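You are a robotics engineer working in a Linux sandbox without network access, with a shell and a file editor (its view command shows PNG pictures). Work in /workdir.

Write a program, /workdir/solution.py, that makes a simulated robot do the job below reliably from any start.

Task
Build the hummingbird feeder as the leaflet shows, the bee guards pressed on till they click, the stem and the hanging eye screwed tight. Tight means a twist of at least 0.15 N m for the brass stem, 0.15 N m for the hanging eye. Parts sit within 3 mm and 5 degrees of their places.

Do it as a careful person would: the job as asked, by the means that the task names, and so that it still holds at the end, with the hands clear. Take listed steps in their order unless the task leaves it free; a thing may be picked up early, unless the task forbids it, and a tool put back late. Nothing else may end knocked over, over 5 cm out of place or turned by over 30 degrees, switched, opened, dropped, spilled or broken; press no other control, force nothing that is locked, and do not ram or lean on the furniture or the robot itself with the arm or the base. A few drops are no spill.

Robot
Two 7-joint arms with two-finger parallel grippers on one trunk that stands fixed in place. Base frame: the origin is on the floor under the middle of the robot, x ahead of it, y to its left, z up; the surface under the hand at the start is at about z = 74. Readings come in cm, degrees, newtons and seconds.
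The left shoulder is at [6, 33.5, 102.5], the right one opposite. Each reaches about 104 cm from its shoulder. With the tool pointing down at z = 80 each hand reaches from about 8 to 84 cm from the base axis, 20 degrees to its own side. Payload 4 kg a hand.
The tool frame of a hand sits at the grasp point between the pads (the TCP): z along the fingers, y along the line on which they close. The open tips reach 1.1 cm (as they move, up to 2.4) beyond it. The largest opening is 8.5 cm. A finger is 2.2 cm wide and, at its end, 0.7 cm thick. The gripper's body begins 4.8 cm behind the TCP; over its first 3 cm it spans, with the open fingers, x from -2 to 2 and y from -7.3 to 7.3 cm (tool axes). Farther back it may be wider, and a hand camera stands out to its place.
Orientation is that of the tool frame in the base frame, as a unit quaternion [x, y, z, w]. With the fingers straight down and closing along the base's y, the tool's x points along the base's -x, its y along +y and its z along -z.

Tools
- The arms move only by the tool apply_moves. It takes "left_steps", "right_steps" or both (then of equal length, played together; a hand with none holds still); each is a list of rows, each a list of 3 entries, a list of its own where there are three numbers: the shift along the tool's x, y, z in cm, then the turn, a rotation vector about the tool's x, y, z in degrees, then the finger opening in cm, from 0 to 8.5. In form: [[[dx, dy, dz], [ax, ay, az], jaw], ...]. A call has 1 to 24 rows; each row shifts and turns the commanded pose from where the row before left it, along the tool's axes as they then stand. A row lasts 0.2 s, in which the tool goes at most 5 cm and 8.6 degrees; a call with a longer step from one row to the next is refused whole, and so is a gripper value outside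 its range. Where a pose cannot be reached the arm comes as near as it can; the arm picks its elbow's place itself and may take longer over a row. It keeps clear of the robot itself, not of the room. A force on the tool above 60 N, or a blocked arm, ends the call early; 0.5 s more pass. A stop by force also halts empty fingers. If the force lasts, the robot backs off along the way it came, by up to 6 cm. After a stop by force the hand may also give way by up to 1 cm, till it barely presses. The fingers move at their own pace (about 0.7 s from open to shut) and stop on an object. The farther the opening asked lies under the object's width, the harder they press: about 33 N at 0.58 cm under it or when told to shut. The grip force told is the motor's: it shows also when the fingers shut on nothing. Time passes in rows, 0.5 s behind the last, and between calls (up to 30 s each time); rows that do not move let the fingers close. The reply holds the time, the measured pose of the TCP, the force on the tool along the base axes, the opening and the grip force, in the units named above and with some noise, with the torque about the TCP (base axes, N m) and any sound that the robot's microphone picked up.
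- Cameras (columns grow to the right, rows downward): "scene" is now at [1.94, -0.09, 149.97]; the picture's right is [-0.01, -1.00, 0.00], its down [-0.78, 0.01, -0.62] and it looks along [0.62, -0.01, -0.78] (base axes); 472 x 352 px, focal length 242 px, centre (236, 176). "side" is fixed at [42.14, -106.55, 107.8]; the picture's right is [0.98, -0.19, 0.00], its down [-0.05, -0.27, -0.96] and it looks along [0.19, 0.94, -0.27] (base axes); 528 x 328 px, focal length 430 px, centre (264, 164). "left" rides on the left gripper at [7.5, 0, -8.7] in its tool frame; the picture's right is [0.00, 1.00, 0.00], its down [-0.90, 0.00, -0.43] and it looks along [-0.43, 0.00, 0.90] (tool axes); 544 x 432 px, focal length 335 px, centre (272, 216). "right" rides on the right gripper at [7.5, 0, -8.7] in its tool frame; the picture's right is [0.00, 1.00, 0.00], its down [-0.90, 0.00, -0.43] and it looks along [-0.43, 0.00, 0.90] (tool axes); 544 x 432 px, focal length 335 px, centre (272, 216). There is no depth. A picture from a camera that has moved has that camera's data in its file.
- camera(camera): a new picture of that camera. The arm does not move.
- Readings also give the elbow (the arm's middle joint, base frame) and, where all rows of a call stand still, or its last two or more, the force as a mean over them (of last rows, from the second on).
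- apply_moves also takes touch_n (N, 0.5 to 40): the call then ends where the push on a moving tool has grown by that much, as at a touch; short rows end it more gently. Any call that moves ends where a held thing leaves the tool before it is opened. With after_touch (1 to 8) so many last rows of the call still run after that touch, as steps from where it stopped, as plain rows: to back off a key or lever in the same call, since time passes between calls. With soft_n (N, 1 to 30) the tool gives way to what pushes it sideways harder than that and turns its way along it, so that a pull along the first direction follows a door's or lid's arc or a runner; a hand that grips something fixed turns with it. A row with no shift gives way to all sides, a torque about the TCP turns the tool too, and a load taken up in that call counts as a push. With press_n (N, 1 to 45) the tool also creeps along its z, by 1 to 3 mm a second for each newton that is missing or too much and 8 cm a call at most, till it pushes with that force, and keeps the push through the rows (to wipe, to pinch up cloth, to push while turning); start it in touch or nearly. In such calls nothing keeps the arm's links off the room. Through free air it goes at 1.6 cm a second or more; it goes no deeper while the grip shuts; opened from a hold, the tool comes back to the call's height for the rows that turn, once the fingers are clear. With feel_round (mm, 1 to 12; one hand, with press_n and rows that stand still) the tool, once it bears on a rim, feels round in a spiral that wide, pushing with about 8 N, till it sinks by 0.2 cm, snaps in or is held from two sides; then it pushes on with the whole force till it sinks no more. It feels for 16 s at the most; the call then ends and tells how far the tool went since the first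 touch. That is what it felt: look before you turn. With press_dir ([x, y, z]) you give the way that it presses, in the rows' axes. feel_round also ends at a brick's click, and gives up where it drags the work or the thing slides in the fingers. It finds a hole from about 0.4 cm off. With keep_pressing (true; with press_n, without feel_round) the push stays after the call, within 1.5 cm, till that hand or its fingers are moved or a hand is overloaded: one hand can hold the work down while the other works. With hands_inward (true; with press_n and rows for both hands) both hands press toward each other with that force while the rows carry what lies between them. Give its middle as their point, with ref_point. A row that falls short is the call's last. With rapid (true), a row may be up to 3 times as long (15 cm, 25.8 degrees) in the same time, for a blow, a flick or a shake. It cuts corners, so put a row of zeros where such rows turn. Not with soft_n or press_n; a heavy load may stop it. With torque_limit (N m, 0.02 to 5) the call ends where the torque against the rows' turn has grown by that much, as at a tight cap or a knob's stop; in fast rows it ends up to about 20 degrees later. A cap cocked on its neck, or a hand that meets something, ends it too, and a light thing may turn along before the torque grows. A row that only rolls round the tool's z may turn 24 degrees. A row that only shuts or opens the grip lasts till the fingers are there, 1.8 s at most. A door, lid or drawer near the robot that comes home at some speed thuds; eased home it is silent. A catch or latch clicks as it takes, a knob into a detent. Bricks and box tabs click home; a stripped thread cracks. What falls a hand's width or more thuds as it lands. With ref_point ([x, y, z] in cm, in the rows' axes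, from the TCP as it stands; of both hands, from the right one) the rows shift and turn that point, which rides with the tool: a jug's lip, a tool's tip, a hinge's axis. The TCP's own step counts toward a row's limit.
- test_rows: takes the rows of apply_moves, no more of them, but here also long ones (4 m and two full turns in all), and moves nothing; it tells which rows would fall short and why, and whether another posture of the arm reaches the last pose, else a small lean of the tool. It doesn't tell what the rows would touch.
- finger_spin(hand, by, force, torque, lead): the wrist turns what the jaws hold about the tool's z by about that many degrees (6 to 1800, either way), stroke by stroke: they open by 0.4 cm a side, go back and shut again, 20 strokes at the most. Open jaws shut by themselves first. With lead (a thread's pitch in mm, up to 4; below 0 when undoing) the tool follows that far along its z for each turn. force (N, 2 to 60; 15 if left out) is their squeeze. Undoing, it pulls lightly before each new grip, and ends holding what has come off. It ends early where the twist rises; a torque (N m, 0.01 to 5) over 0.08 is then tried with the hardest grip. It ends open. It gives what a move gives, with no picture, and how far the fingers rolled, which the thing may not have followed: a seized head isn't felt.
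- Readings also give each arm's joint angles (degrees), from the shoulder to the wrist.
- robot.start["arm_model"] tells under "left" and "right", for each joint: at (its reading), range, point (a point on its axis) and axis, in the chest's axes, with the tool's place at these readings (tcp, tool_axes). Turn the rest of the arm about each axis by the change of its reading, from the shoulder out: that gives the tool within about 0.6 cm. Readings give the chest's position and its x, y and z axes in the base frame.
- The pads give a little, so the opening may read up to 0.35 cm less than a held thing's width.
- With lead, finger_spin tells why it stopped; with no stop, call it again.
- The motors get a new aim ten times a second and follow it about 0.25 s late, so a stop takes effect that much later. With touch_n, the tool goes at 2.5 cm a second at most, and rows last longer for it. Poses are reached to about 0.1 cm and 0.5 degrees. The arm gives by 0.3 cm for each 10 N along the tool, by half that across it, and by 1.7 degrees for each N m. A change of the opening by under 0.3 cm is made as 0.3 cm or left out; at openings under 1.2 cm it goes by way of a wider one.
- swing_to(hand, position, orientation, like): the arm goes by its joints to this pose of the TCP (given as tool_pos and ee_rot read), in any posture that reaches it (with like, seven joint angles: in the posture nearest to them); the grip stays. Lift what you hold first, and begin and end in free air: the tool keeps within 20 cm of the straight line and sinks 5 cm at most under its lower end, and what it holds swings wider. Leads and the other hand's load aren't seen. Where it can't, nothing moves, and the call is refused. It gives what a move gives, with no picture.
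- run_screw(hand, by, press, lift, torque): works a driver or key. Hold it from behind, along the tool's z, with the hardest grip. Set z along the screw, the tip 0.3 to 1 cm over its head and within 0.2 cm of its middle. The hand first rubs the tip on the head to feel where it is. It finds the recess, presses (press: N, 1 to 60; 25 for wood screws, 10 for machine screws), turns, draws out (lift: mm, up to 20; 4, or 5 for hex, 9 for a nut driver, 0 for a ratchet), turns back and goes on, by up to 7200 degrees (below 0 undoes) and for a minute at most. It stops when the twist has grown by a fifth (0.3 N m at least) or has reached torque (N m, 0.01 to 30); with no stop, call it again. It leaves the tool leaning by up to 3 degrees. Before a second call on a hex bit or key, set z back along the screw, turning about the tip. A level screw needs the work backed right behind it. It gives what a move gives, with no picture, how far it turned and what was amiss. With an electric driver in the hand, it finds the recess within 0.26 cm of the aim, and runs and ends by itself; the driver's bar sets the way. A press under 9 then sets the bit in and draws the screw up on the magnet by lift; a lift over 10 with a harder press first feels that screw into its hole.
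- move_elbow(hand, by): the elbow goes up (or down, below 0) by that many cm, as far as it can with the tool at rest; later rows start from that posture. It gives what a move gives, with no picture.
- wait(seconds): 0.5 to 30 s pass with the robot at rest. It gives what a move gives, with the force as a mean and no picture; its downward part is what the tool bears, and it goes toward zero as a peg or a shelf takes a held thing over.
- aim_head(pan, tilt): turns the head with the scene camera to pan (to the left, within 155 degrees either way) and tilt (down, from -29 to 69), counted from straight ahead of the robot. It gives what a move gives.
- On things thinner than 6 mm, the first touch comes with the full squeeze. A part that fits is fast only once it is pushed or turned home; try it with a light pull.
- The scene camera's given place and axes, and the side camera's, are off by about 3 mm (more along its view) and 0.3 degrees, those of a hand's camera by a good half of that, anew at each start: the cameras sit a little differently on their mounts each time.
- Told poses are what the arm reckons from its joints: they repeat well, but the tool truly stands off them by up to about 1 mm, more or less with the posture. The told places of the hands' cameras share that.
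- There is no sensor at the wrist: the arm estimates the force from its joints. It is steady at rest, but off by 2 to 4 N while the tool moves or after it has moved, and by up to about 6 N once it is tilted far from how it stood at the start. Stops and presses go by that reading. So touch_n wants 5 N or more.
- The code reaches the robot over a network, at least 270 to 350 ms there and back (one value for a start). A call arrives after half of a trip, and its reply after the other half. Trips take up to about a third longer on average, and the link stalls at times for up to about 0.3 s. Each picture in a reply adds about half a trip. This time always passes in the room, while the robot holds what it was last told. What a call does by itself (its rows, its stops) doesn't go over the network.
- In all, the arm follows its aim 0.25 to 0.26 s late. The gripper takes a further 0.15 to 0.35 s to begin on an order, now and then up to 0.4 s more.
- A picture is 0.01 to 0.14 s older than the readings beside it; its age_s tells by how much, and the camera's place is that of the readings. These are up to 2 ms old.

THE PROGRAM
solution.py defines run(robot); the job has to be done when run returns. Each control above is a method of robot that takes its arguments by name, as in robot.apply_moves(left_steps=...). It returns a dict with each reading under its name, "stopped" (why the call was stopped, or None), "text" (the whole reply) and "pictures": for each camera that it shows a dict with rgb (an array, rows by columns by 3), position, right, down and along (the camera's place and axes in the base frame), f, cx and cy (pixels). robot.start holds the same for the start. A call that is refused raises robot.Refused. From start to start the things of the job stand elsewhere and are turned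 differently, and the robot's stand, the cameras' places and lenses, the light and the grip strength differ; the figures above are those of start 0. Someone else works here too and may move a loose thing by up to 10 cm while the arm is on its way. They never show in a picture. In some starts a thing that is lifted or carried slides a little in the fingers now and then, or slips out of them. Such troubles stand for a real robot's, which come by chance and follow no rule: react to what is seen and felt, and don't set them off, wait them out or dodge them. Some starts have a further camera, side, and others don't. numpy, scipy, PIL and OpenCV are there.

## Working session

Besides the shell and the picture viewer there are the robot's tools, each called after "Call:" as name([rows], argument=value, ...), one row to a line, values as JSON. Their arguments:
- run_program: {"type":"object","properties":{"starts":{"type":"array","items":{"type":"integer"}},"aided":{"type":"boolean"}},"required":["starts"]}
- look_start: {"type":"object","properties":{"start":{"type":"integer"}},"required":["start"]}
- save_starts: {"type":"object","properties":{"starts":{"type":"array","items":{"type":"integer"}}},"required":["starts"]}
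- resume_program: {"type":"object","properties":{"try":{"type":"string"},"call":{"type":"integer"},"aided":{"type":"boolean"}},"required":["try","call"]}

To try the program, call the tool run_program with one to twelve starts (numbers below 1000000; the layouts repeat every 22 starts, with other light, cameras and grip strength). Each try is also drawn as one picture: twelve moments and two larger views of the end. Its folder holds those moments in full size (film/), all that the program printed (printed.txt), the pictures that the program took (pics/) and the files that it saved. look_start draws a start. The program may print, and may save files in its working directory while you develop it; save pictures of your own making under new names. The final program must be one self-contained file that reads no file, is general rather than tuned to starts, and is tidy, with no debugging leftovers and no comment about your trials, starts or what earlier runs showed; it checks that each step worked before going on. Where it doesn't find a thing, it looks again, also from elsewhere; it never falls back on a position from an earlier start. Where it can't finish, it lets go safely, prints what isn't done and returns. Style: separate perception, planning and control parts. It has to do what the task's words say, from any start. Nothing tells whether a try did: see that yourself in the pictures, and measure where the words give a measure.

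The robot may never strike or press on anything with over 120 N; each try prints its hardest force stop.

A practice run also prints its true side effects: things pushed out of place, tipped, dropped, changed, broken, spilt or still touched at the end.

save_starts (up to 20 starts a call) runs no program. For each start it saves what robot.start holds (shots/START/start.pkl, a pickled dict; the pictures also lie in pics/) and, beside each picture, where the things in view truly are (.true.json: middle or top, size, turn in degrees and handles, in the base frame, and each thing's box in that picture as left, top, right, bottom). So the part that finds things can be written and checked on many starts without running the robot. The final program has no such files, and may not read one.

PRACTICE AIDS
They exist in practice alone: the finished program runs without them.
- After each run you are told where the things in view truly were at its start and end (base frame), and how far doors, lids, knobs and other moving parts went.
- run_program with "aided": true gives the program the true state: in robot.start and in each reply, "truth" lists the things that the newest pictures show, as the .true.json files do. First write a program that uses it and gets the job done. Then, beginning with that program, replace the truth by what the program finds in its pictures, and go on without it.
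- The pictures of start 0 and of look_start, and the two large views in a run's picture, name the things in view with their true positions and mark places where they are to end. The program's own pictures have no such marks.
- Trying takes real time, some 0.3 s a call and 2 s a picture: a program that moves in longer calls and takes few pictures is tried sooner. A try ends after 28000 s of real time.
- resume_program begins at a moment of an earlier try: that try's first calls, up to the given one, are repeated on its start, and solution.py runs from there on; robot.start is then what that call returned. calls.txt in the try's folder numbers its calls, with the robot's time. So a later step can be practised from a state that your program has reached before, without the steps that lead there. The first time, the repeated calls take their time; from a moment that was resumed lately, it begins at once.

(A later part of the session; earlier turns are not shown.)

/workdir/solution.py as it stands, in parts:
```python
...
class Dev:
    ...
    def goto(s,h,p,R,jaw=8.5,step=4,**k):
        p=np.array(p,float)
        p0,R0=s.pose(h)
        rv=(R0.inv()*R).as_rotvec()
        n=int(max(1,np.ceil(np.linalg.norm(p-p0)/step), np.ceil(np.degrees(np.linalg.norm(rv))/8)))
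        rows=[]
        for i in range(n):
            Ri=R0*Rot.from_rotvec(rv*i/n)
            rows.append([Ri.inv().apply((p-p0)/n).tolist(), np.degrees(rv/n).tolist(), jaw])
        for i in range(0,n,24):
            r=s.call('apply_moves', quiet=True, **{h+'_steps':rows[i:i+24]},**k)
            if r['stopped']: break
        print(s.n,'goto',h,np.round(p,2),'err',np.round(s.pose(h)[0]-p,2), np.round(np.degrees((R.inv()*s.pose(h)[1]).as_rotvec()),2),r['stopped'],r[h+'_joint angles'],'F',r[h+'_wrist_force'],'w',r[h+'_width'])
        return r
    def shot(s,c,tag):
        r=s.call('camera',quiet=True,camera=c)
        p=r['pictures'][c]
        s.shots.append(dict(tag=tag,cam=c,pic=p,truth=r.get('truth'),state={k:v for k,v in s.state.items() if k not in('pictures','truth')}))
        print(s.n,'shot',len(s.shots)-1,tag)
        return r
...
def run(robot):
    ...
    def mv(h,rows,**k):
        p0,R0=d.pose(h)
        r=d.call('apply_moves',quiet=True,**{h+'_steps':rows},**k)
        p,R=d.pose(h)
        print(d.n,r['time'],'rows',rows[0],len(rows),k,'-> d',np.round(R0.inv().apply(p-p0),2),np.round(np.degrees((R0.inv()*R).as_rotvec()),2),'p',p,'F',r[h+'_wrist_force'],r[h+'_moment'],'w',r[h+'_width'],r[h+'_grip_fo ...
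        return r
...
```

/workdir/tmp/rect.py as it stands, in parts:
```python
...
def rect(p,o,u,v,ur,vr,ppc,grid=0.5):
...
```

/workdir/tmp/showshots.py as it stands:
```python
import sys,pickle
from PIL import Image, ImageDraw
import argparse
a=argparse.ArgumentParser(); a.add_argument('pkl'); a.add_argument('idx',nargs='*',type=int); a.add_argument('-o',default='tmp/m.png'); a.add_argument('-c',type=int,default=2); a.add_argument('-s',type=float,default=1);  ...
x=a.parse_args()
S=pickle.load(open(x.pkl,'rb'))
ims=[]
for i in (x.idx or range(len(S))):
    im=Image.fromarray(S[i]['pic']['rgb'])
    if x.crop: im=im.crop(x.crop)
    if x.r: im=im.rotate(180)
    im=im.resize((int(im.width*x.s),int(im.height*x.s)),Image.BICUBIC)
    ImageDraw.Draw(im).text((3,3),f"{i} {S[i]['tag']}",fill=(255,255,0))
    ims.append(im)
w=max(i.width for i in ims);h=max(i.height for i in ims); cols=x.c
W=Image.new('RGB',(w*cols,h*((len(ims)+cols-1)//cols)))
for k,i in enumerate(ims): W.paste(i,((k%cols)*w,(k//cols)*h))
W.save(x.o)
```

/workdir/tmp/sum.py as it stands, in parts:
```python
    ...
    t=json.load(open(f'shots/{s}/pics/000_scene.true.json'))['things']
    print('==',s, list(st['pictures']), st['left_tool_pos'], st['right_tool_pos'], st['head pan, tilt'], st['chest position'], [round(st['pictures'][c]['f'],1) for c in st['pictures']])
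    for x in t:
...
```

View /workdir/tmp/m.png

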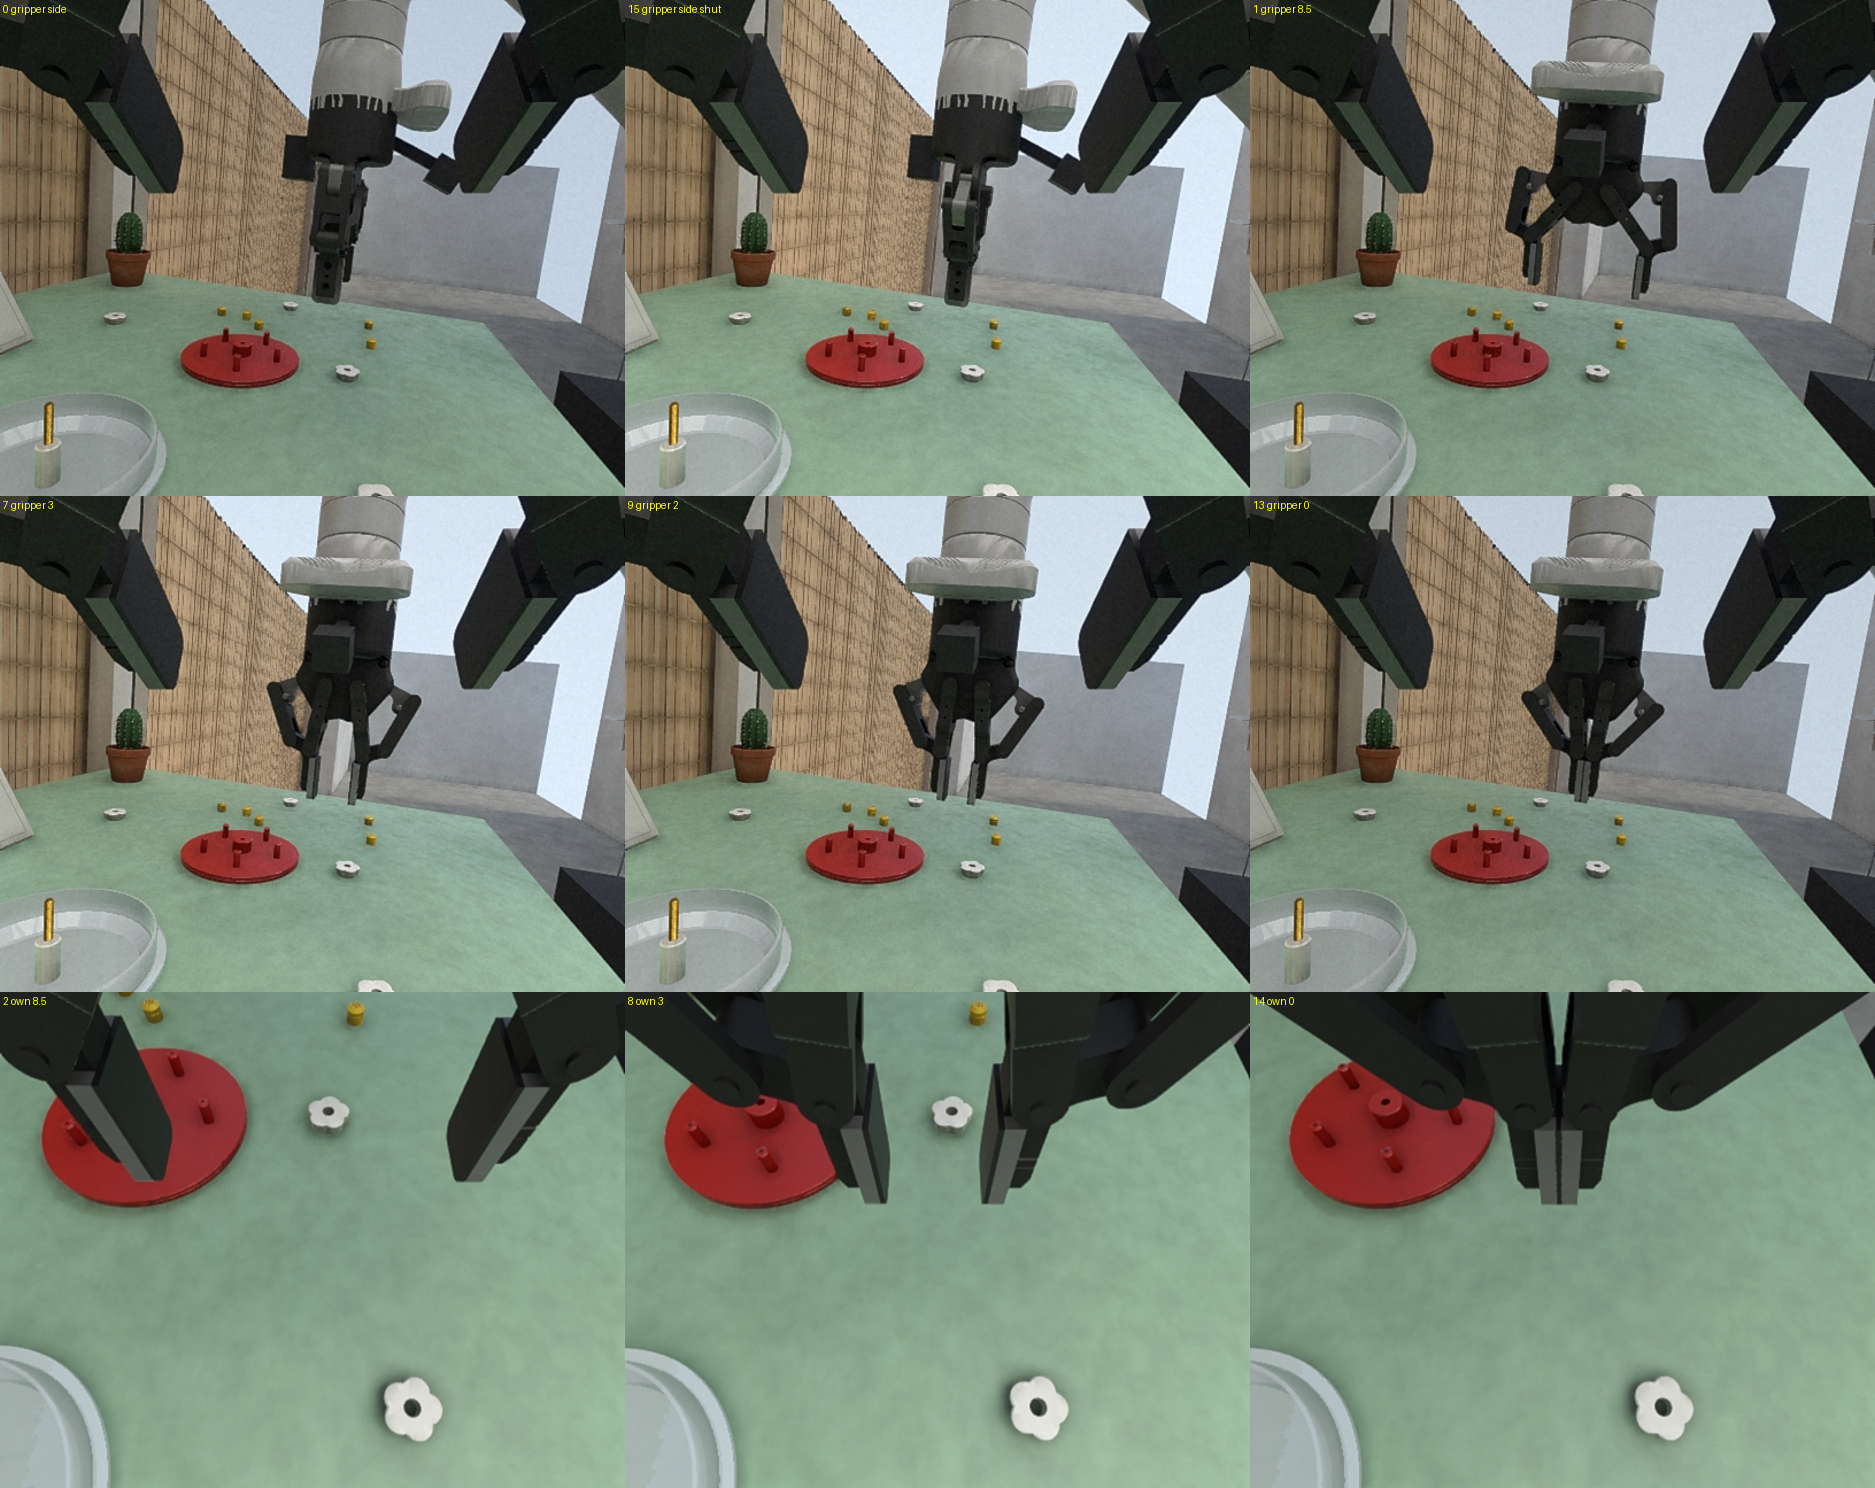

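```bash
cd /workdir; cat > tmp/r2.py <<'E'
from rect import *
from scipy.spatial.transform import Rotation as Rot
S=pickle.load(open('runs/005_start0/shots.pkl','rb'))
ims=[]
for i,ax in ((15,0),(7,1),(1,1)):
    s=S[i]; p=np.array(s['state']['right_tool_pos']); R=Rot.from_quat(s['state']['right_ee_rot']).as_matrix()
    im=rect(s['pic'],p,R[:,ax],-R[:,2],(-8,11) if ax==0 else (-8,8),(-3,23),36,grid=1)
    ims.append((255*(im/255.)**0.6).astype(np.uint8))
cv2.imwrite('tmp/m.png',np.hstack(ims))
E
python3 tmp/r2.py
```

```text
(no output)
```

View /workdir/tmp/m.png

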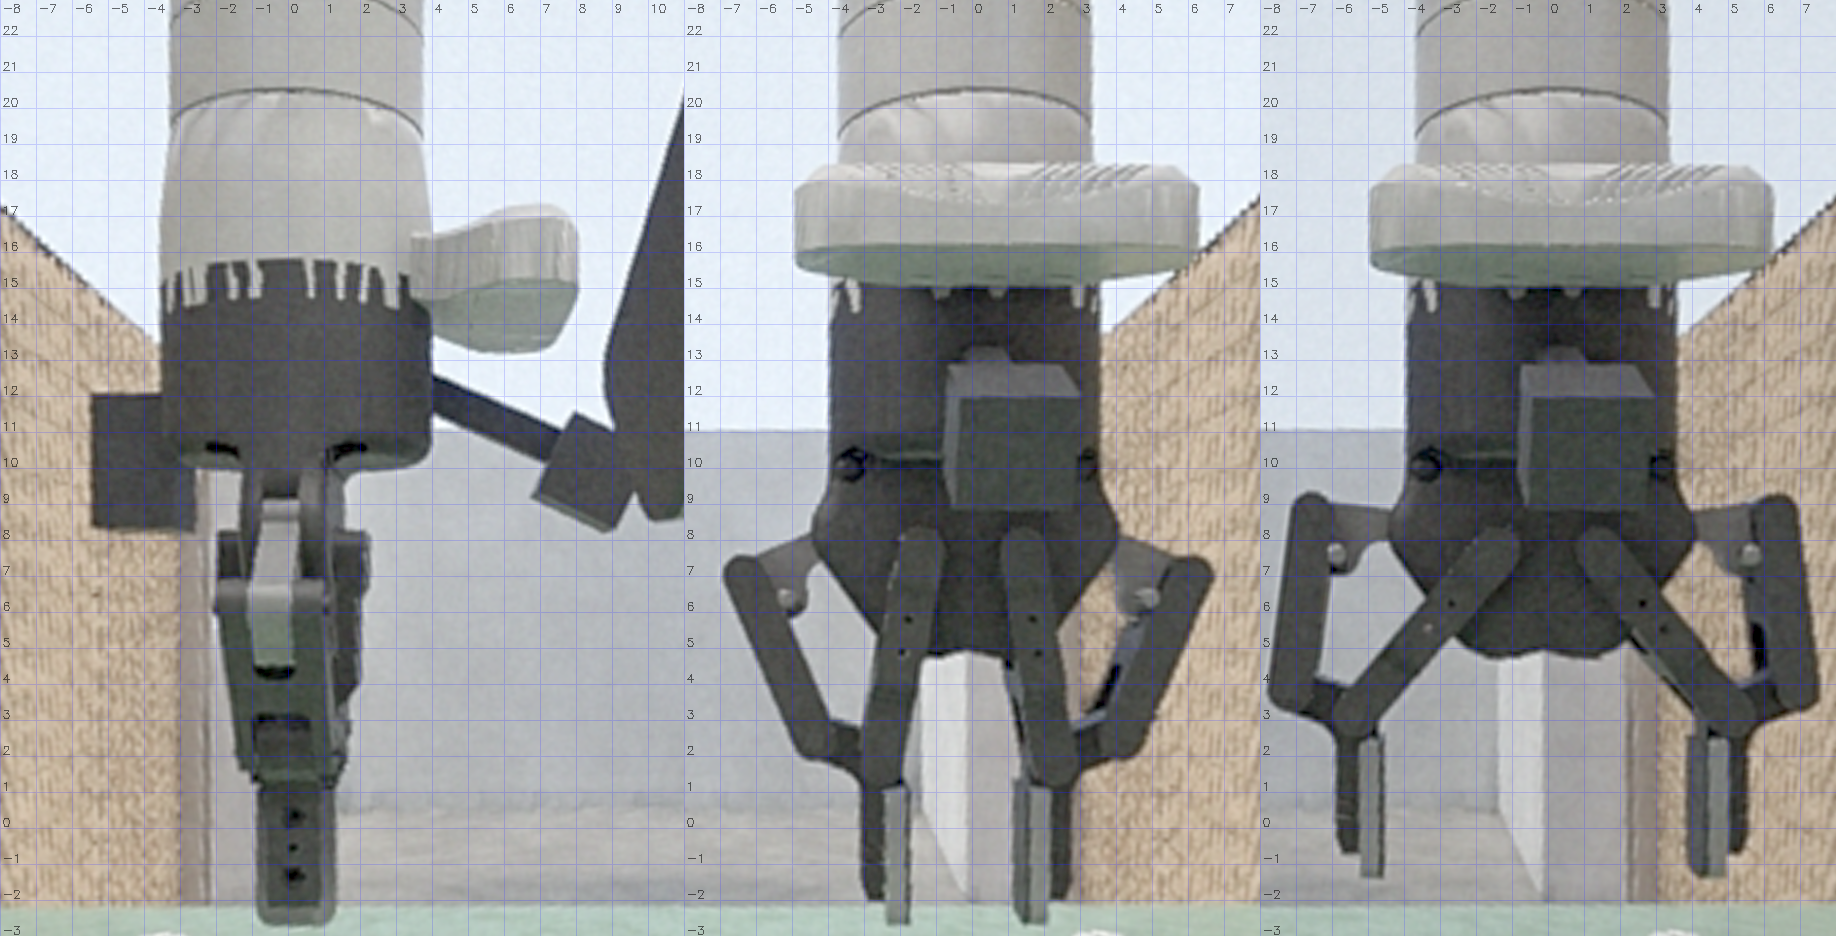

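```bash
cd /workdir; cat > tmp/devlib.py <<'E'
import numpy as np, pickle, time, json
from scipy.spatial.transform import Rotation as Rot
np.set_printoptions(suppress=True,precision=2,linewidth=200)
D=Rot.from_quat([0,1,0,0])
def RZ(a): return Rot.from_euler('z',a,degrees=True)
def RY(a): return Rot.from_euler('y',a,degrees=True)
def down(yaw,lean=0): return RZ(yaw)*RY(-lean)*D
A=lambda *v: np.array(v,float)
class Dev:
    def __init__(s, robot):
        s.robot=robot; s.state=dict(robot.start); s.n=0; s.shots=[]; s.cmd={}; s.jaw={}
        for h in('left','right'):
            s.sync(h); s.jaw[h]=0 if s.state[h+'_grip_force']>5 else min(8.5,s.state[h+'_width'])
    def sync(s,h): s.cmd[h]=s.pose(h)
    def pose(s,h):
        return np.array(s.state[h+'_tool_pos'],float), Rot.from_quat(s.state[h+'_ee_rot'])
    def call(s,name,**k):
        r=getattr(s.robot,name)(**k); s.n+=1
        s.state.update(r)
        return r
    def extra(s,r):
        return ' | '.join(l for l in r['text'].split('\n') if not l.startswith(('left_','right_','chest','head pan','time')) and 'joints allow' not in l)
    def rep(s,h,r,tag):
        p,R=s.pose(h); c,C=s.cmd[h]
        print(s.n,r['time'],tag,h[0],p,'err',p-c,np.degrees((C.inv()*R).as_rotvec()).round(1),'F',r[h+'_wrist_force'],r[h+'_moment'],'w',r[h+'_width'],r[h+'_grip_force'],'q',np.round(r[h+'_joint angles']).astype(int),s.extra(r))
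    def goto(s,h,p=None,R=None,jaw=None,step=4,turn=8,tag='goto',still=0,long=False,**k):
        p0,R0=s.cmd[h]
        p=p0 if p is None else np.array(p,float); R=R0 if R is None else R
        if jaw is not None: s.jaw[h]=jaw
        rv=(R0.inv()*R).as_rotvec()
        if long: rv=rv*(1-2*np.pi/np.linalg.norm(rv))
        n=int(max(1,np.ceil(np.linalg.norm(p-p0)/step), np.ceil(np.degrees(np.linalg.norm(rv))/turn)))
        rows=[]
        for i in range(n):
            Ri=R0*Rot.from_rotvec(rv*i/n)
            rows.append([Ri.inv().apply((p-p0)/n).tolist(), np.degrees(rv/n).tolist(), s.jaw[h]])
        rows+=[[[0,0,0],[0,0,0],s.jaw[h]]]*still
        for i in range(0,len(rows),24):
            r=s.call('apply_moves',**{h+'_steps':rows[i:i+24]},**k)
            if r['stopped']: break
        s.cmd[h]=(p,R)
        s.rep(h,r,tag)
        m,M=s.pose(h)
        if r['stopped'] or 'press_n' in k or 'soft_n' in k or np.linalg.norm(m-p)>0.6:
            if r['stopped'] and np.linalg.norm(p-p0)>0.01 and 'press_n' not in k and np.linalg.norm(rv)<0.01:
                u=(p-p0)/np.linalg.norm(p-p0); s.cmd[h]=(p0+u*((m-p0)@u),R)
            else: s.sync(h)
        return r
    def by(s,h,d,**k): return s.goto(h,s.cmd[h][0]+np.array(d,float),**k)
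    def grip(s,h,j): return s.goto(h,jaw=j,tag='grip')
    def rows(s,h,rows,tag='rows',**k):
        r=s.call('apply_moves',**{h+'_steps':rows},**k); s.rep(h,r,tag); s.sync(h); return r
    def tool(s,h,name,**k):
        r=s.call(name,hand=h,**k); s.rep(h,r,name); s.sync(h); return r
    def shot(s,c,tag):
        r=s.call('camera',camera=c)
        p=r['pictures'][c]
        s.shots.append(dict(tag=tag,cam=c,pic=p,truth=r.get('truth'),state={k:v for k,v in s.state.items() if k not in('pictures','truth')}))
        print(s.n,'shot',len(s.shots)-1,tag)
        return r
    def truth(s,*names):
        out=[t for t in s.state['truth'] if any(n in t['name'] for n in names)]
        print('    truth',[(t['name'],t['centre'],t['yaw'],t['tilt']) for t in out]); return out
    def save(s): pickle.dump(s.shots,open('shots.pkl','wb'))
    def look(s,h,target,dist,az,el,tag):
        R=down(az,64.5-el)
        al=R.apply([-0.43,0,0.903])
        s.goto(h,np.array(target)-al*dist-R.apply([7.46,0,-8.77]),R)
        return s.shot(h,tag)
    def up(s,h,z=92,**k):
        p=s.cmd[h][0].copy(); p[2]=z; return s.goto(h,p,**k)
def run(robot):
    d=Dev(robot)
    try: main(d)
    finally: d.save()
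E
cat tmp/devlib.py > solution.py; cat >> solution.py <<'E'
def main(d):
    h='right'
    C=A(57,-5,0)
    d.goto(h,[68.1,-3.5,88],D,jaw=3.2); d.up(h,78); d.grip(h,0); d.up(h,79.5); d.goto(h,C+[0,0,79.5]); d.up(h,77.9,step=0.3,touch_n=6); d.grip(h,3.2); d.up(h,92,jaw=8.5)
    d.look(h,C+[0,0,77],30,30,45,'dish')
    h='left'
    a=np.radians(104); u=A(np.cos(a),np.sin(a),0); R=down(14)
    g=A(65.4,23.5,0)+10.3*u
    d.goto(h,g+[0,0,86],R,jaw=1.6); d.up(h,79); d.shot(h,'ring pre'); d.up(h,77.0,step=0.4,touch_n=6); d.grip(h,0); d.shot(h,'ring held'); d.truth('ring')
    d.up(h,85,step=1.5); d.shot(h,'ring lifted'); d.truth('ring')
    d.goto(h,C+10.3*u+[0,0,85],step=2); d.shot('right','ring over'); t=d.truth('ring','dish')
    d.up(h,80.8,step=1); d.shot('right','ring over'); d.shot(h,'ring over'); t=d.truth('ring','dish')
    e=np.array(t[0]['centre'])-t[1]['centre']; e[2]=0
    d.by(h,e); d.truth('ring','dish')
    for k in range(6):
        r=d.by(h,[0,0,-0.5],step=0.1,touch_n=5); d.truth('ring','dish')
        if r['stopped']: break
    d.shot('right','ring down')
    d.grip(h,1.6); d.truth('ring','dish'); d.up(h,90); d.goto(h,[50,30,95],D,jaw=8.5); d.shot('right','ring done'); d.truth('ring','dish')
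    h='right'
    d.goto(h,[63.2,-29.7,88],D,jaw=4.2); d.up(h,80);  d.shot(h,'cover pre'); d.up(h,77.4,step=0.5,touch_n=6); d.grip(h,0); d.shot(h,'cover held'); d.truth('cover')
    d.up(h,85,step=1.5); d.truth('cover'); d.goto(h,C+[0,0,85],step=3)
    d.look('left',C+[0,0,79],28,-50,25,'cover over'); t=d.truth('cover','dish')
    e=np.array(t[0]['centre'])-t[1]['centre']; e[2]=0
    d.by(h,e); d.truth('cover','dish')
    for k in range(6):
        r=d.by(h,[0,0,-1],step=0.15,touch_n=5); d.truth('cover','dish')
        if r['stopped']: break
    d.shot('left','cover down'); d.shot(h,'cover down')
    d.grip(h,4.2); d.up(h,90,jaw=8.5); d.shot(h,'cover done'); d.shot('left','cover done'); d.truth('cover','dish','ring')
    d.goto(h,[50,-30,95])
    h='left'; d.up(h,92)
    a=np.radians(-52); u=A(np.cos(a),np.sin(a),0)
    g=A(42.9,18.3,75.0)-1.0*u+[0,0,0.1]
    R=down(-52-180,20)
    d.goto(h,[45,20,92],down(-100),jaw=3); d.goto(h,g-R.apply([0,0,10]),R); d.shot(h,'stem pre')
    d.goto(h,g-R.apply([0,0,1.75]),step=0.5,touch_n=6); d.grip(h,0); d.shot(h,'stem held'); d.truth('stem')
    d.up(h,88,step=1.5); d.truth('stem')
    d.goto(h,[45,25,88],down(-90,75),long=False); d.shot(h,'stem up'); d.shot('scene','stem up'); d.truth('stem')
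E
```

```text
(no output)
```

Call:
run_program(starts=[0], aided=true)

```text
start 0: the program ran to its end; ended at 119 s after 70 calls; force stops 0; side effects: feeder stem is still touched; picture: runs/006_start0/film.png
truly, at the start (base frame, cm): nectar dish middle [68.1, -3.5, 77.2], turned 57.0 degrees; perch ring middle [65.4, 23.5, 74.8], turned -76.0 degrees; feeder cover middle [63.2, -29.7, 75.4], turned -166.0 degrees; flower middle [47.5, 9.9, 74.6], turned 104.0 degrees; flower middle [86.9, -34.9, 74.6], turned 130.0 degrees; flower middle [63.2, -57.0, 74.6], turned 154.0 degrees; flower middle [44.2, -8.5, 74.6], turned 125.0 degrees; flower middle [48.7, -30.1, 74.6], turned -152.0 degrees; ant moat middle [34.6, 16.3, 75.4], turned 140.0 degrees; bee guard middle [73.7, -46.7, 74.8], turned 88.0 degrees; bee guard middle [46.8, -52.6, 74.8], turned 72.0 degrees; bee guard middle [68.8, -46.7, 74.8], turned 77.0 degrees; bee guard middle [65.1, -42.8, 74.8], turned -21.0 degrees; bee guard middle [46.0, -42.7, 74.8], turned 141.0 degrees; brass stem middle [42.9, 18.3, 75.0], turned -52.0 degrees; hanging eye middle [43.8, 37.4, 74.8], turned -132.0 degrees
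truly, at the end (base frame, cm): nectar dish middle [57.1, -4.9, 77.2], turned 57.0 degrees; perch ring middle [57.2, -5.0, 76.3], turned -76.0 degrees; feeder cover middle [57.1, -4.9, 78.3], turned -166.0 degrees; flower middle [47.5, 9.9, 74.6], turned 104.0 degrees; flower middle [86.9, -34.9, 74.6], turned 130.0 degrees; flower middle [63.2, -57.0, 74.6], turned 154.0 degrees; flower middle [44.2, -8.5, 74.6], turned 125.0 degrees; flower middle [48.7, -30.1, 74.6], turned -152.0 degrees; ant moat middle [34.6, 16.3, 75.4], turned 140.0 degrees; bee guard middle [73.7, -46.7, 74.8], turned 88.0 degrees; bee guard middle [46.8, -52.6, 74.8], turned 72.0 degrees; bee guard middle [68.8, -46.7, 74.8], turned 77.0 degrees; bee guard middle [65.1, -42.8, 74.8], turned -21.0 degrees; bee guard middle [46.0, -42.7, 74.8], turned 141.0 degrees; brass stem middle [45.1, 23.6, 86.8], turned 74.0 degrees; hanging eye middle [43.8, 37.4, 74.8], turned -132.0 degrees
ectar dish', [57.1, -4.9, 77.2], 57.0, 0), ('feeder cover', [57.1, -4.9, 78.3], -166.0, 0)]
53 shot 12 cover down
54 shot 13 cover down
55 89.0 grip r [57.09 -4.93 80.25] err [-0.01 -0.03  0.  ] [-0.1  0.  -0.1] F [-0.1, -0.2, 0.8] [0.16, 0.15, 0.2] w 4.22 0.2 q [  6  61 -50  73  47  66 121] 
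56 90.9 goto r [57.15 -4.92 90.03] err [ 0.05 -0.02  0.03] [-0.2  0.1 -0.1] F [-0.3, 0.7, 0.1] [-0.12, 0.13, -0.04] w 8.51 0.0 q [  6  54 -53  67  42  77 126] 
57 shot 14 cover done
58 shot 15 cover done
    truth [('nectar dish', [57.1, -4.9, 77.2], 57.0, 0), ('perch ring', [57.2, -5.0, 76.3], -76.0, 0), ('feeder cover', [57.1, -4.9, 78.3], -166.0, 0)]
59 93.9 goto r [ 50.01 -30.05  94.97] err [ 0.01 -0.05 -0.03] [-0.2 -0.2 -0.1] F [-0.5, 0.4, 0.2] [-0.15, -0.07, 0.12] w 8.51 0.1 q [-35  38 -64  94  36  70 144] 
60 95.0 goto l [48.14  5.68 91.98] err [ 0.16 -0.07 -0.02] [-0.2  0.2 -0.3] F [-0.8, 0.5, -1.1] [-0.02, -0.47, -0.23] w 8.51 0.1 q [ -4  24 -34 125  60  -3 145] 
61 101.3 goto l [44.98 19.94 92.04] err [-0.02 -0.06  0.04] [ 0.2 -0.  -0.1] F [0.7, -1.8, -0.2] [0.12, 0.07, -0.07] w 2.97 0.1 q [ 64  36  70 106 143 -66 119] 
62 104.6 goto l [44.63 17.25 86.66] err [0.24 0.86 2.16] [ -6.6   2.6 -37.4] F [-0.9, -0.9, -0.1] [-0.09, 0.01, -0.1] w 2.97 0.1 q [ 32  38  13  91 175 -68 175] left hand out of reach, approached as far as the arm can: row 13 (row 13: joint 5, 7 at its end (1 is at the shoulder); short by 0.4 cm and 7.0 degrees)
63 shot 16 stem pre
64 110.2 goto l [42.52 18.7  76.71] err [-0.13  0.08 -0.03] [-0.  -0.  -0.1] F [0.6, 0.4, 4.1] [-0.34, 0.01, 0.06] w 2.97 0.1 q [ 30  45  10 100 175 -51 176] 
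65 111.6 grip l [42.51 18.66 76.69] err [-0.14  0.04 -0.05] [-0.1  0.  -0.1] F [-0.6, -0.7, 3.3] [-0.33, 0.02, 0.09] w 0.76 32.9 q [ 30  45  10 100 175 -51 176] 
66 shot 17 stem held
    truth [('brass stem', [42.9, 18.8, 75.0], -89.0, 95)]
67 114.5 goto l [42.43 18.55 86.47] err [-0.22 -0.07 -1.53] [ 0.1  0.2 -0.6] F [-0.3, -0.9, -2.3] [0.05, 0.19, -0.12] w 0.76 32.8 q [ 32  35  12  97 176 -65 175] left hand out of reach, approached as far as the arm can: row 8 (row 8: joint 5, 7 at its end (1 is at the shoulder); short by 1.4 cm and 1.0 degrees)
    truth [('brass stem', [42.8, 18.6, 84.7], -89.0, 95)]
68 118.3 goto l [45.08 24.99 87.9 ] err [ 0.08 -0.01 -0.1 ] [ 0.2  0.1 -0.3] F [0.3, -0.6, -2.6] [0.04, -0.34, -0.41] w 0.76 31.9 q [-23  56   9 106 119 -90 167] 
69 shot 18 stem up
70 shot 19 stem up
    truth [('brass stem', [45.1, 23.6, 86.8], 74.0, 155)]
```

```bash
cd /workdir; head -72 runs/006_start0/printed.txt | cut -c1-230; python3 tmp/showshots.py runs/006_start0/shots.pkl 1 3 5 6 7 10 11 12 14 -r -s 1.15 -c 3
```

```text
1 2.9 goto r [68.11 -3.42 87.93] err [ 0.01  0.08 -0.07] [-0.2  0.   0. ] F [-1.6, -0.9, -0.3] [0.11, -0.23, -0.19] w 3.23 0.0 q [ 15  68 -48  31  44  90 142] 
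2 4.5 goto r [68.08 -3.55 77.93] err [-0.02 -0.05 -0.07] [-0.2  0.   0. ] F [-0.3, -0.4, -0.7] [-0.05, 0.02, 0.09] w 3.23 0.1 q [ 13  74 -48  40  47  78 138] 
3 6.2 grip r [68.08 -3.54 77.97] err [-0.02 -0.04 -0.03] [-0.3  0.   0. ] F [-0.2, -0.4, -0.1] [-0.02, 0.01, 0.03] w 1.58 32.6 q [ 13  74 -48  40  47  78 138] 
4 7.3 goto r [68.1  -3.46 79.39] err [ 0.    0.04 -0.11] [-0.2  0.   0. ] F [-0.8, -1.6, -0.7] [0.32, -0.14, -0.11] w 1.58 32.8 q [ 13  73 -48  39  46  80 138] 
5 9.7 goto r [57.1  -4.94 79.41] err [ 0.1   0.06 -0.09] [-0.2  0.   0. ] F [-0.9, -1.4, -0.7] [0.24, -0.23, 0.12] w 1.58 32.4 q [  6  62 -50  74  47  66 121] 
6 11.8 goto r [57.09 -4.94 77.94] err [0.09 0.06 0.04] [-0.2  0.   0. ] F [-0.6, -1.8, 3.9] [0.09, -0.08, -0.19] w 1.58 32.9 q [  6  63 -49  74  48  64 120] 
7 14.0 grip r [57.   -4.95 77.87] err [ 0.    0.05 -0.03] [-0.2  0.   0. ] F [-0.2, -1.0, -0.2] [0.18, -0.02, -0.23] w 3.2 0.1 q [  6  63 -49  74  48  64 120] 
8 16.1 goto r [57.04 -5.04 92.01] err [ 0.04 -0.04  0.01] [ 0.   0.1 -0.1] F [-1.3, -0.7, -0.1] [0.17, -0.08, 0.07] w 8.51 0.0 q [  6  53 -53  65  40  80 126] 
9 17.9 goto r [ 47.28 -10.58  92.47] err [0.02 0.04 0.02] [ 0.2  0.  -0.2] F [0.1, 0.1, 0.3] [-0.01, 0.34, 0.06] w 8.51 0.1 q [-17  35 -67 112  54  45 133] 
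10 shot 0 dish
11 21.3 goto l [62.91 33.38 86.09] err [ 0.   -0.11  0.09] [ 0.1 -0.2  0.3] F [-0.8, 0.0, -0.1] [-0.13, -0.24, -0.08] w 1.58 0.1 q [-11  46 -21  74  17  62 155] 
12 23.3 goto l [62.96 33.53 78.93] err [ 0.05  0.04 -0.07] [ 0.  -0.1  0.3] F [0.1, 0.1, 1.0] [-0.17, 0.02, -0.09] w 1.58 0.0 q [-11  52 -19  78  19  53 153] 
13 shot 1 ring pre
14 25.6 goto l [62.91 33.46 77.  ] err [ 0.   -0.03  0.  ] [ 0.  -0.1  0.3] F [-0.3, -0.3, 1.7] [-0.09, -0.09, 0.03] w 1.58 0.1 q [-10  54 -18  79  18  51 154] 
15 27.0 grip l [62.9  33.45 77.  ] err [-0.01 -0.04  0.  ] [ 0.1 -0.1 -0.3] F [-0.1, -0.9, 1.5] [0.0, -0.06, 0.02] w 0.82 32.8 q [-10  54 -18  79  18  51 153] 
16 shot 2 ring held
    truth [('perch ring', [65.4, 23.7, 74.8], -76.0, 0)]
17 29.5 goto l [62.9  33.51 84.95] err [-0.01  0.02 -0.05] [ 0.  -0.1 -0.3] F [-0.7, -0.3, -1.2] [-0.18, -0.22, -0.19] w 0.82 32.9 q [-11  47 -20  75  17  60 154] 
18 shot 3 ring lifted
    truth [('perch ring', [65.4, 23.8, 82.8], -76.0, 0)]
19 33.8 goto l [54.6   4.99 84.94] err [ 0.09 -0.   -0.06] [-0.1 -0.1 -0.3] F [-1.0, 0.6, 0.2] [-0.05, -0.2, -0.06] w 0.82 33.2 q [ 20  46 -19  77  16  59 124] 
20 shot 4 ring over
    truth [('nectar dish', [57.1, -5.0, 77.2], 57.0, 0), ('perch ring', [57.1, -4.8, 82.8], -76.0, 0)]
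21 36.1 goto l [54.58  4.97 80.76] err [ 0.07 -0.02 -0.04] [ 0.  -0.2 -0.3] F [-0.7, -0.3, 0.1] [0.06, -0.2, -0.03] w 0.82 33.5 q [ 20  49 -19  79  18  54 123] 
22 shot 5 ring over
23 shot 6 ring over
    truth [('nectar dish', [57.1, -5.0, 77.2], 57.0, 0), ('perch ring', [57.0, -4.8, 78.6], -76.0, 0)]
24 38.1 goto l [54.66  4.77 80.78] err [ 0.05 -0.02 -0.02] [ 0.  -0.1 -0.3] F [-0.1, 0.7, -1.1] [-0.14, -0.17, 0.02] w 0.82 33.2 q [ 21  49 -17  79  16  54 124] 
    truth [('nectar dish', [57.1, -5.0, 77.2], 57.0, 0), ('perch ring', [57.1, -5.0, 78.6], -76.0, 0)]
25 40.1 goto l [54.67  4.81 80.23] err [ 0.06  0.02 -0.07] [ 0.  -0.1 -0.3] F [-0.1, -0.1, 0.1] [-0.06, -0.1, 0.05] w 0.82 32.7 q [ 21  50 -17  79  17  53 124] 
    truth [('nectar dish', [57.1, -5.0, 77.2], 57.0, 0), ('perch ring', [57.1, -5.0, 78.0], -76.0, 0)]
26 41.9 goto l [54.69  4.79 79.73] err [ 0.08 -0.   -0.07] [ 0.  -0.1 -0.3] F [-0.3, 0.0, 0.7] [-0.1, -0.1, -0.01] w 0.82 33.0 q [ 21  50 -17  79  17  53 124] 
    truth [('nectar dish', [57.1, -5.0, 77.2], 57.0, 0), ('perch ring', [57.1, -5.0, 77.5], -76.0, 0)]
27 43.8 goto l [54.71  4.76 79.22] err [ 0.1  -0.03 -0.08] [ 0.  -0.1 -0.3] F [-0.7, -0.8, -0.2] [-0.06, -0.19, -0.03] w 0.82 33.0 q [ 21  51 -17  79  17  52 124] 
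    truth [('nectar dish', [57.1, -5.0, 77.2], 57.0, 0), ('perch ring', [57.2, -5.0, 77.0], -76.0, 0)]
28 45.6 goto l [54.71  4.81 78.76] err [ 0.1   0.02 -0.04] [ 0.  -0.1 -0.3] F [-0.6, -0.6, 0.7] [-0.15, -0.18, -0.01] w 0.82 32.9 q [ 21  51 -17  80  17  52 123] 
    truth [('nectar dish', [57.1, -5.0, 77.2], 57.0, 0), ('perch ring', [57.2, -5.0, 76.5], -76.0, 1)]
29 47.4 goto l [54.68  4.78 78.49] err [ 0.07 -0.01  0.19] [ 0.3 -0.2 -0.3] F [-1.2, 0.8, 3.6] [-0.31, -0.11, 0.03] w 0.82 32.7 q [ 21  51 -17  80  17  51 123] 
    truth [('nectar dish', [57.1, -5.0, 77.2], 57.0, 0), ('perch ring', [57.1, -5.0, 76.3], -76.0, 0)]
30 49.3 goto l [54.75  4.8  78.09] err [0.14 0.01 0.29] [ 0.2 -0.3 -0.3] F [-0.3, 1.0, 6.6] [-0.26, -0.16, 0.09] w 0.82 32.7 q [ 21  52 -17  80  17  50 123] 
    truth [('nectar dish', [57.1, -5.0, 77.2], 57.0, 0), ('perch ring', [57.2, -4.9, 77.5], -76.0, 8)]
31 shot 7 ring down
32 51.6 grip l [54.74  4.79 78.09] err [ 0.13 -0.    0.29] [ 0.2 -0.3 -0.3] F [0.0, -0.3, 1.8] [-0.2, -0.15, 0.09] w 1.58 0.1 q [ 21  52 -17  80  17  50 123] 
    truth [('nectar dish', [57.1, -5.0, 77.2], 57.0, 0), ('perch ring', [57.2, -5.1, 76.3], -76.0, 0)]
33 53.2 goto l [54.68  4.79 90.03] err [ 0.07 -0.    0.03] [ 0.2  0.1 -0.3] F [-0.5, -0.1, -0.5] [-0.15, -0.12, -0.1] w 1.58 0.1 q [ 19  43 -20  73  15  66 125] 
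34 55.6 goto l [50.04 29.99 94.97] err [ 0.04 -0.01 -0.03] [ 0.1  0.2 -0.1] F [-1.5, -0.7, 0.4] [0.01, -0.18, 0.01] w 8.51 0.0 q [-14  26 -26  95  12  62 165] 
35 shot 8 ring done
    truth [('nectar dish', [57.1, -5.0, 77.2], 57.0, 0), ('perch ring', [57.2, -5.1, 76.3], -76.0, 0)]
36 58.3 goto r [ 63.2  -29.73  87.91] err [ 0.   -0.03 -0.09] [-0.3  0.2 -0.1] F [-1.2, -0.9, -0.5] [0.36, -0.24, -0.07] w 4.22 0.1 q [-21  55 -55  71  44  74 148] 
37 59.7 goto r [ 63.18 -29.65  79.95] err [-0.02  0.05 -0.05] [-0.1 -0.1 -0.1] F [-0.2, -2.1, -0.1] [0.48, 0.05, 0.14] w 4.22 0.1 q [-21  61 -52  76  49  66 145] 
38 shot 9 cover pre
39 62.4 goto r [ 63.2  -29.69  77.31] err [ 0.    0.01 -0.09] [-0.1  0.  -0.1] F [-0.2, -0.2, 0.2] [0.22, 0.03, 0.06] w 4.22 0.1 q [-21  63 -50  77  50  63 144] 
40 64.5 grip r [ 63.22 -29.7   77.35] err [ 0.02  0.   -0.05] [-0.1 -0.1 -0.1] F [-0.2, 0.0, 0.4] [0.22, 0.06, 0.1] w 2.51 32.5 q [-21  63 -50  77  50  63 144] 
41 shot 10 cover held
    truth [('feeder cover', [63.2, -29.7, 75.5], -166.0, 0)]
42 67.1 goto r [ 63.22 -29.65  85.03] err [0.02 0.05 0.03] [-0.1 -0.1 -0.1] F [-1.1, -0.1, -2.0] [0.03, -0.17, -0.01] w 2.51 33.1 q [-21  57 -53  73  45  71 147] 
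    truth [('feeder cover', [63.2, -29.7, 83.1], -166.0, 0)]
43 69.8 goto r [57.01 -5.09 84.91] err [ 0.01 -0.09 -0.09] [ 0.  -0.1 -0.1] F [-1.6, -0.7, -0.9] [0.07, -0.23, -0.03] w 2.51 32.8 q [  6  57 -51  71  44  71 123] 
44 72.4 goto l [48.04  5.76 88.76] err [ 0.06  0.01 -0.07] [-0.   0.1 -0.3] F [0.1, 0.7, -1.0] [-0.08, -0.36, -0.34] w 8.51 0.1 q [ 10  26 -16 128  50 -13 154] 
45 shot 11 cover over
    truth [('nectar dish', [57.1, -5.0, 77.2], 57.0, 0), ('feeder cover', [57.0, -5.1, 83.1], -166.0, 0)]
46 73.8 goto r [57.09 -4.93 84.95] err [-0.01 -0.03 -0.05] [-0.1  0.  -0.1] F [-0.8, 0.7, -0.6] [0.1, -0.1, 0.0] w 2.51 32.9 q [  6  57 -51  71  44  71 123] 
    truth [('nectar dish', [57.1, -5.0, 77.2], 57.0, 0), ('feeder cover', [57.1, -4.9, 83.1], -166.0, 0)]
47 76.0 goto r [57.1  -4.95 84.02] err [ 0.   -0.05  0.02] [-0.1 -0.1 -0.1] F [-1.4, -1.4, -0.3] [0.16, -0.29, -0.08] w 2.51 32.9 q [  6  58 -51  71  44  70 123] 
    truth [('nectar dish', [57.1, -5.0, 77.2], 57.0, 0), ('feeder cover', [57.1, -5.0, 82.1], -166.0, 0)]
48 78.2 goto r [57.13 -4.9  82.97] err [ 0.03  0.   -0.03] [-0.1  0.  -0.1] F [0.5, 0.5, 0.5] [0.08, 0.14, -0.09] w 2.51 32.6 q [  6  59 -50  72  45  69 123] 
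    truth [('nectar dish', [57.1, -5.0, 77.2], 57.0, 0), ('feeder cover', [57.1, -4.9, 81.1], -166.0, 0)]
49 80.5 goto r [57.13 -4.89 82.08] err [0.03 0.01 0.08] [-0.1 -0.1 -0.1] F [-1.9, -1.1, 0.2] [0.17, -0.28, 0.04] w 2.51 33.2 q [  6  59 -50  72  45  68 122] 
    truth [('nectar dish', [57.1, -5.0, 77.2], 57.0, 0), ('feeder cover', [57.2, -4.9, 80.2], -166.0, 0)]
50 82.7 goto r [57.14 -4.91 81.02] err [ 0.04 -0.01  0.02] [-0.1 -0.1 -0.1] F [-0.7, -1.3, 0.0] [0.18, -0.11, 0.15] w 2.51 33.1 q [  6  60 -49  73  46  67 122] 
    truth [('nectar dish', [57.1, -5.0, 77.2], 57.0, 0), ('feeder cover', [57.2, -4.9, 79.1], -166.0, 0)]
51 84.9 goto r [57.16 -4.91 80.26] err [ 0.06 -0.01  0.26] [-0.1 -0.1 -0.1] F [0.2, 0.4, 3.2] [-0.03, 0.13, 0.21] w 2.51 33.1 q [  6  61 -50  73  47  66 121] 
```

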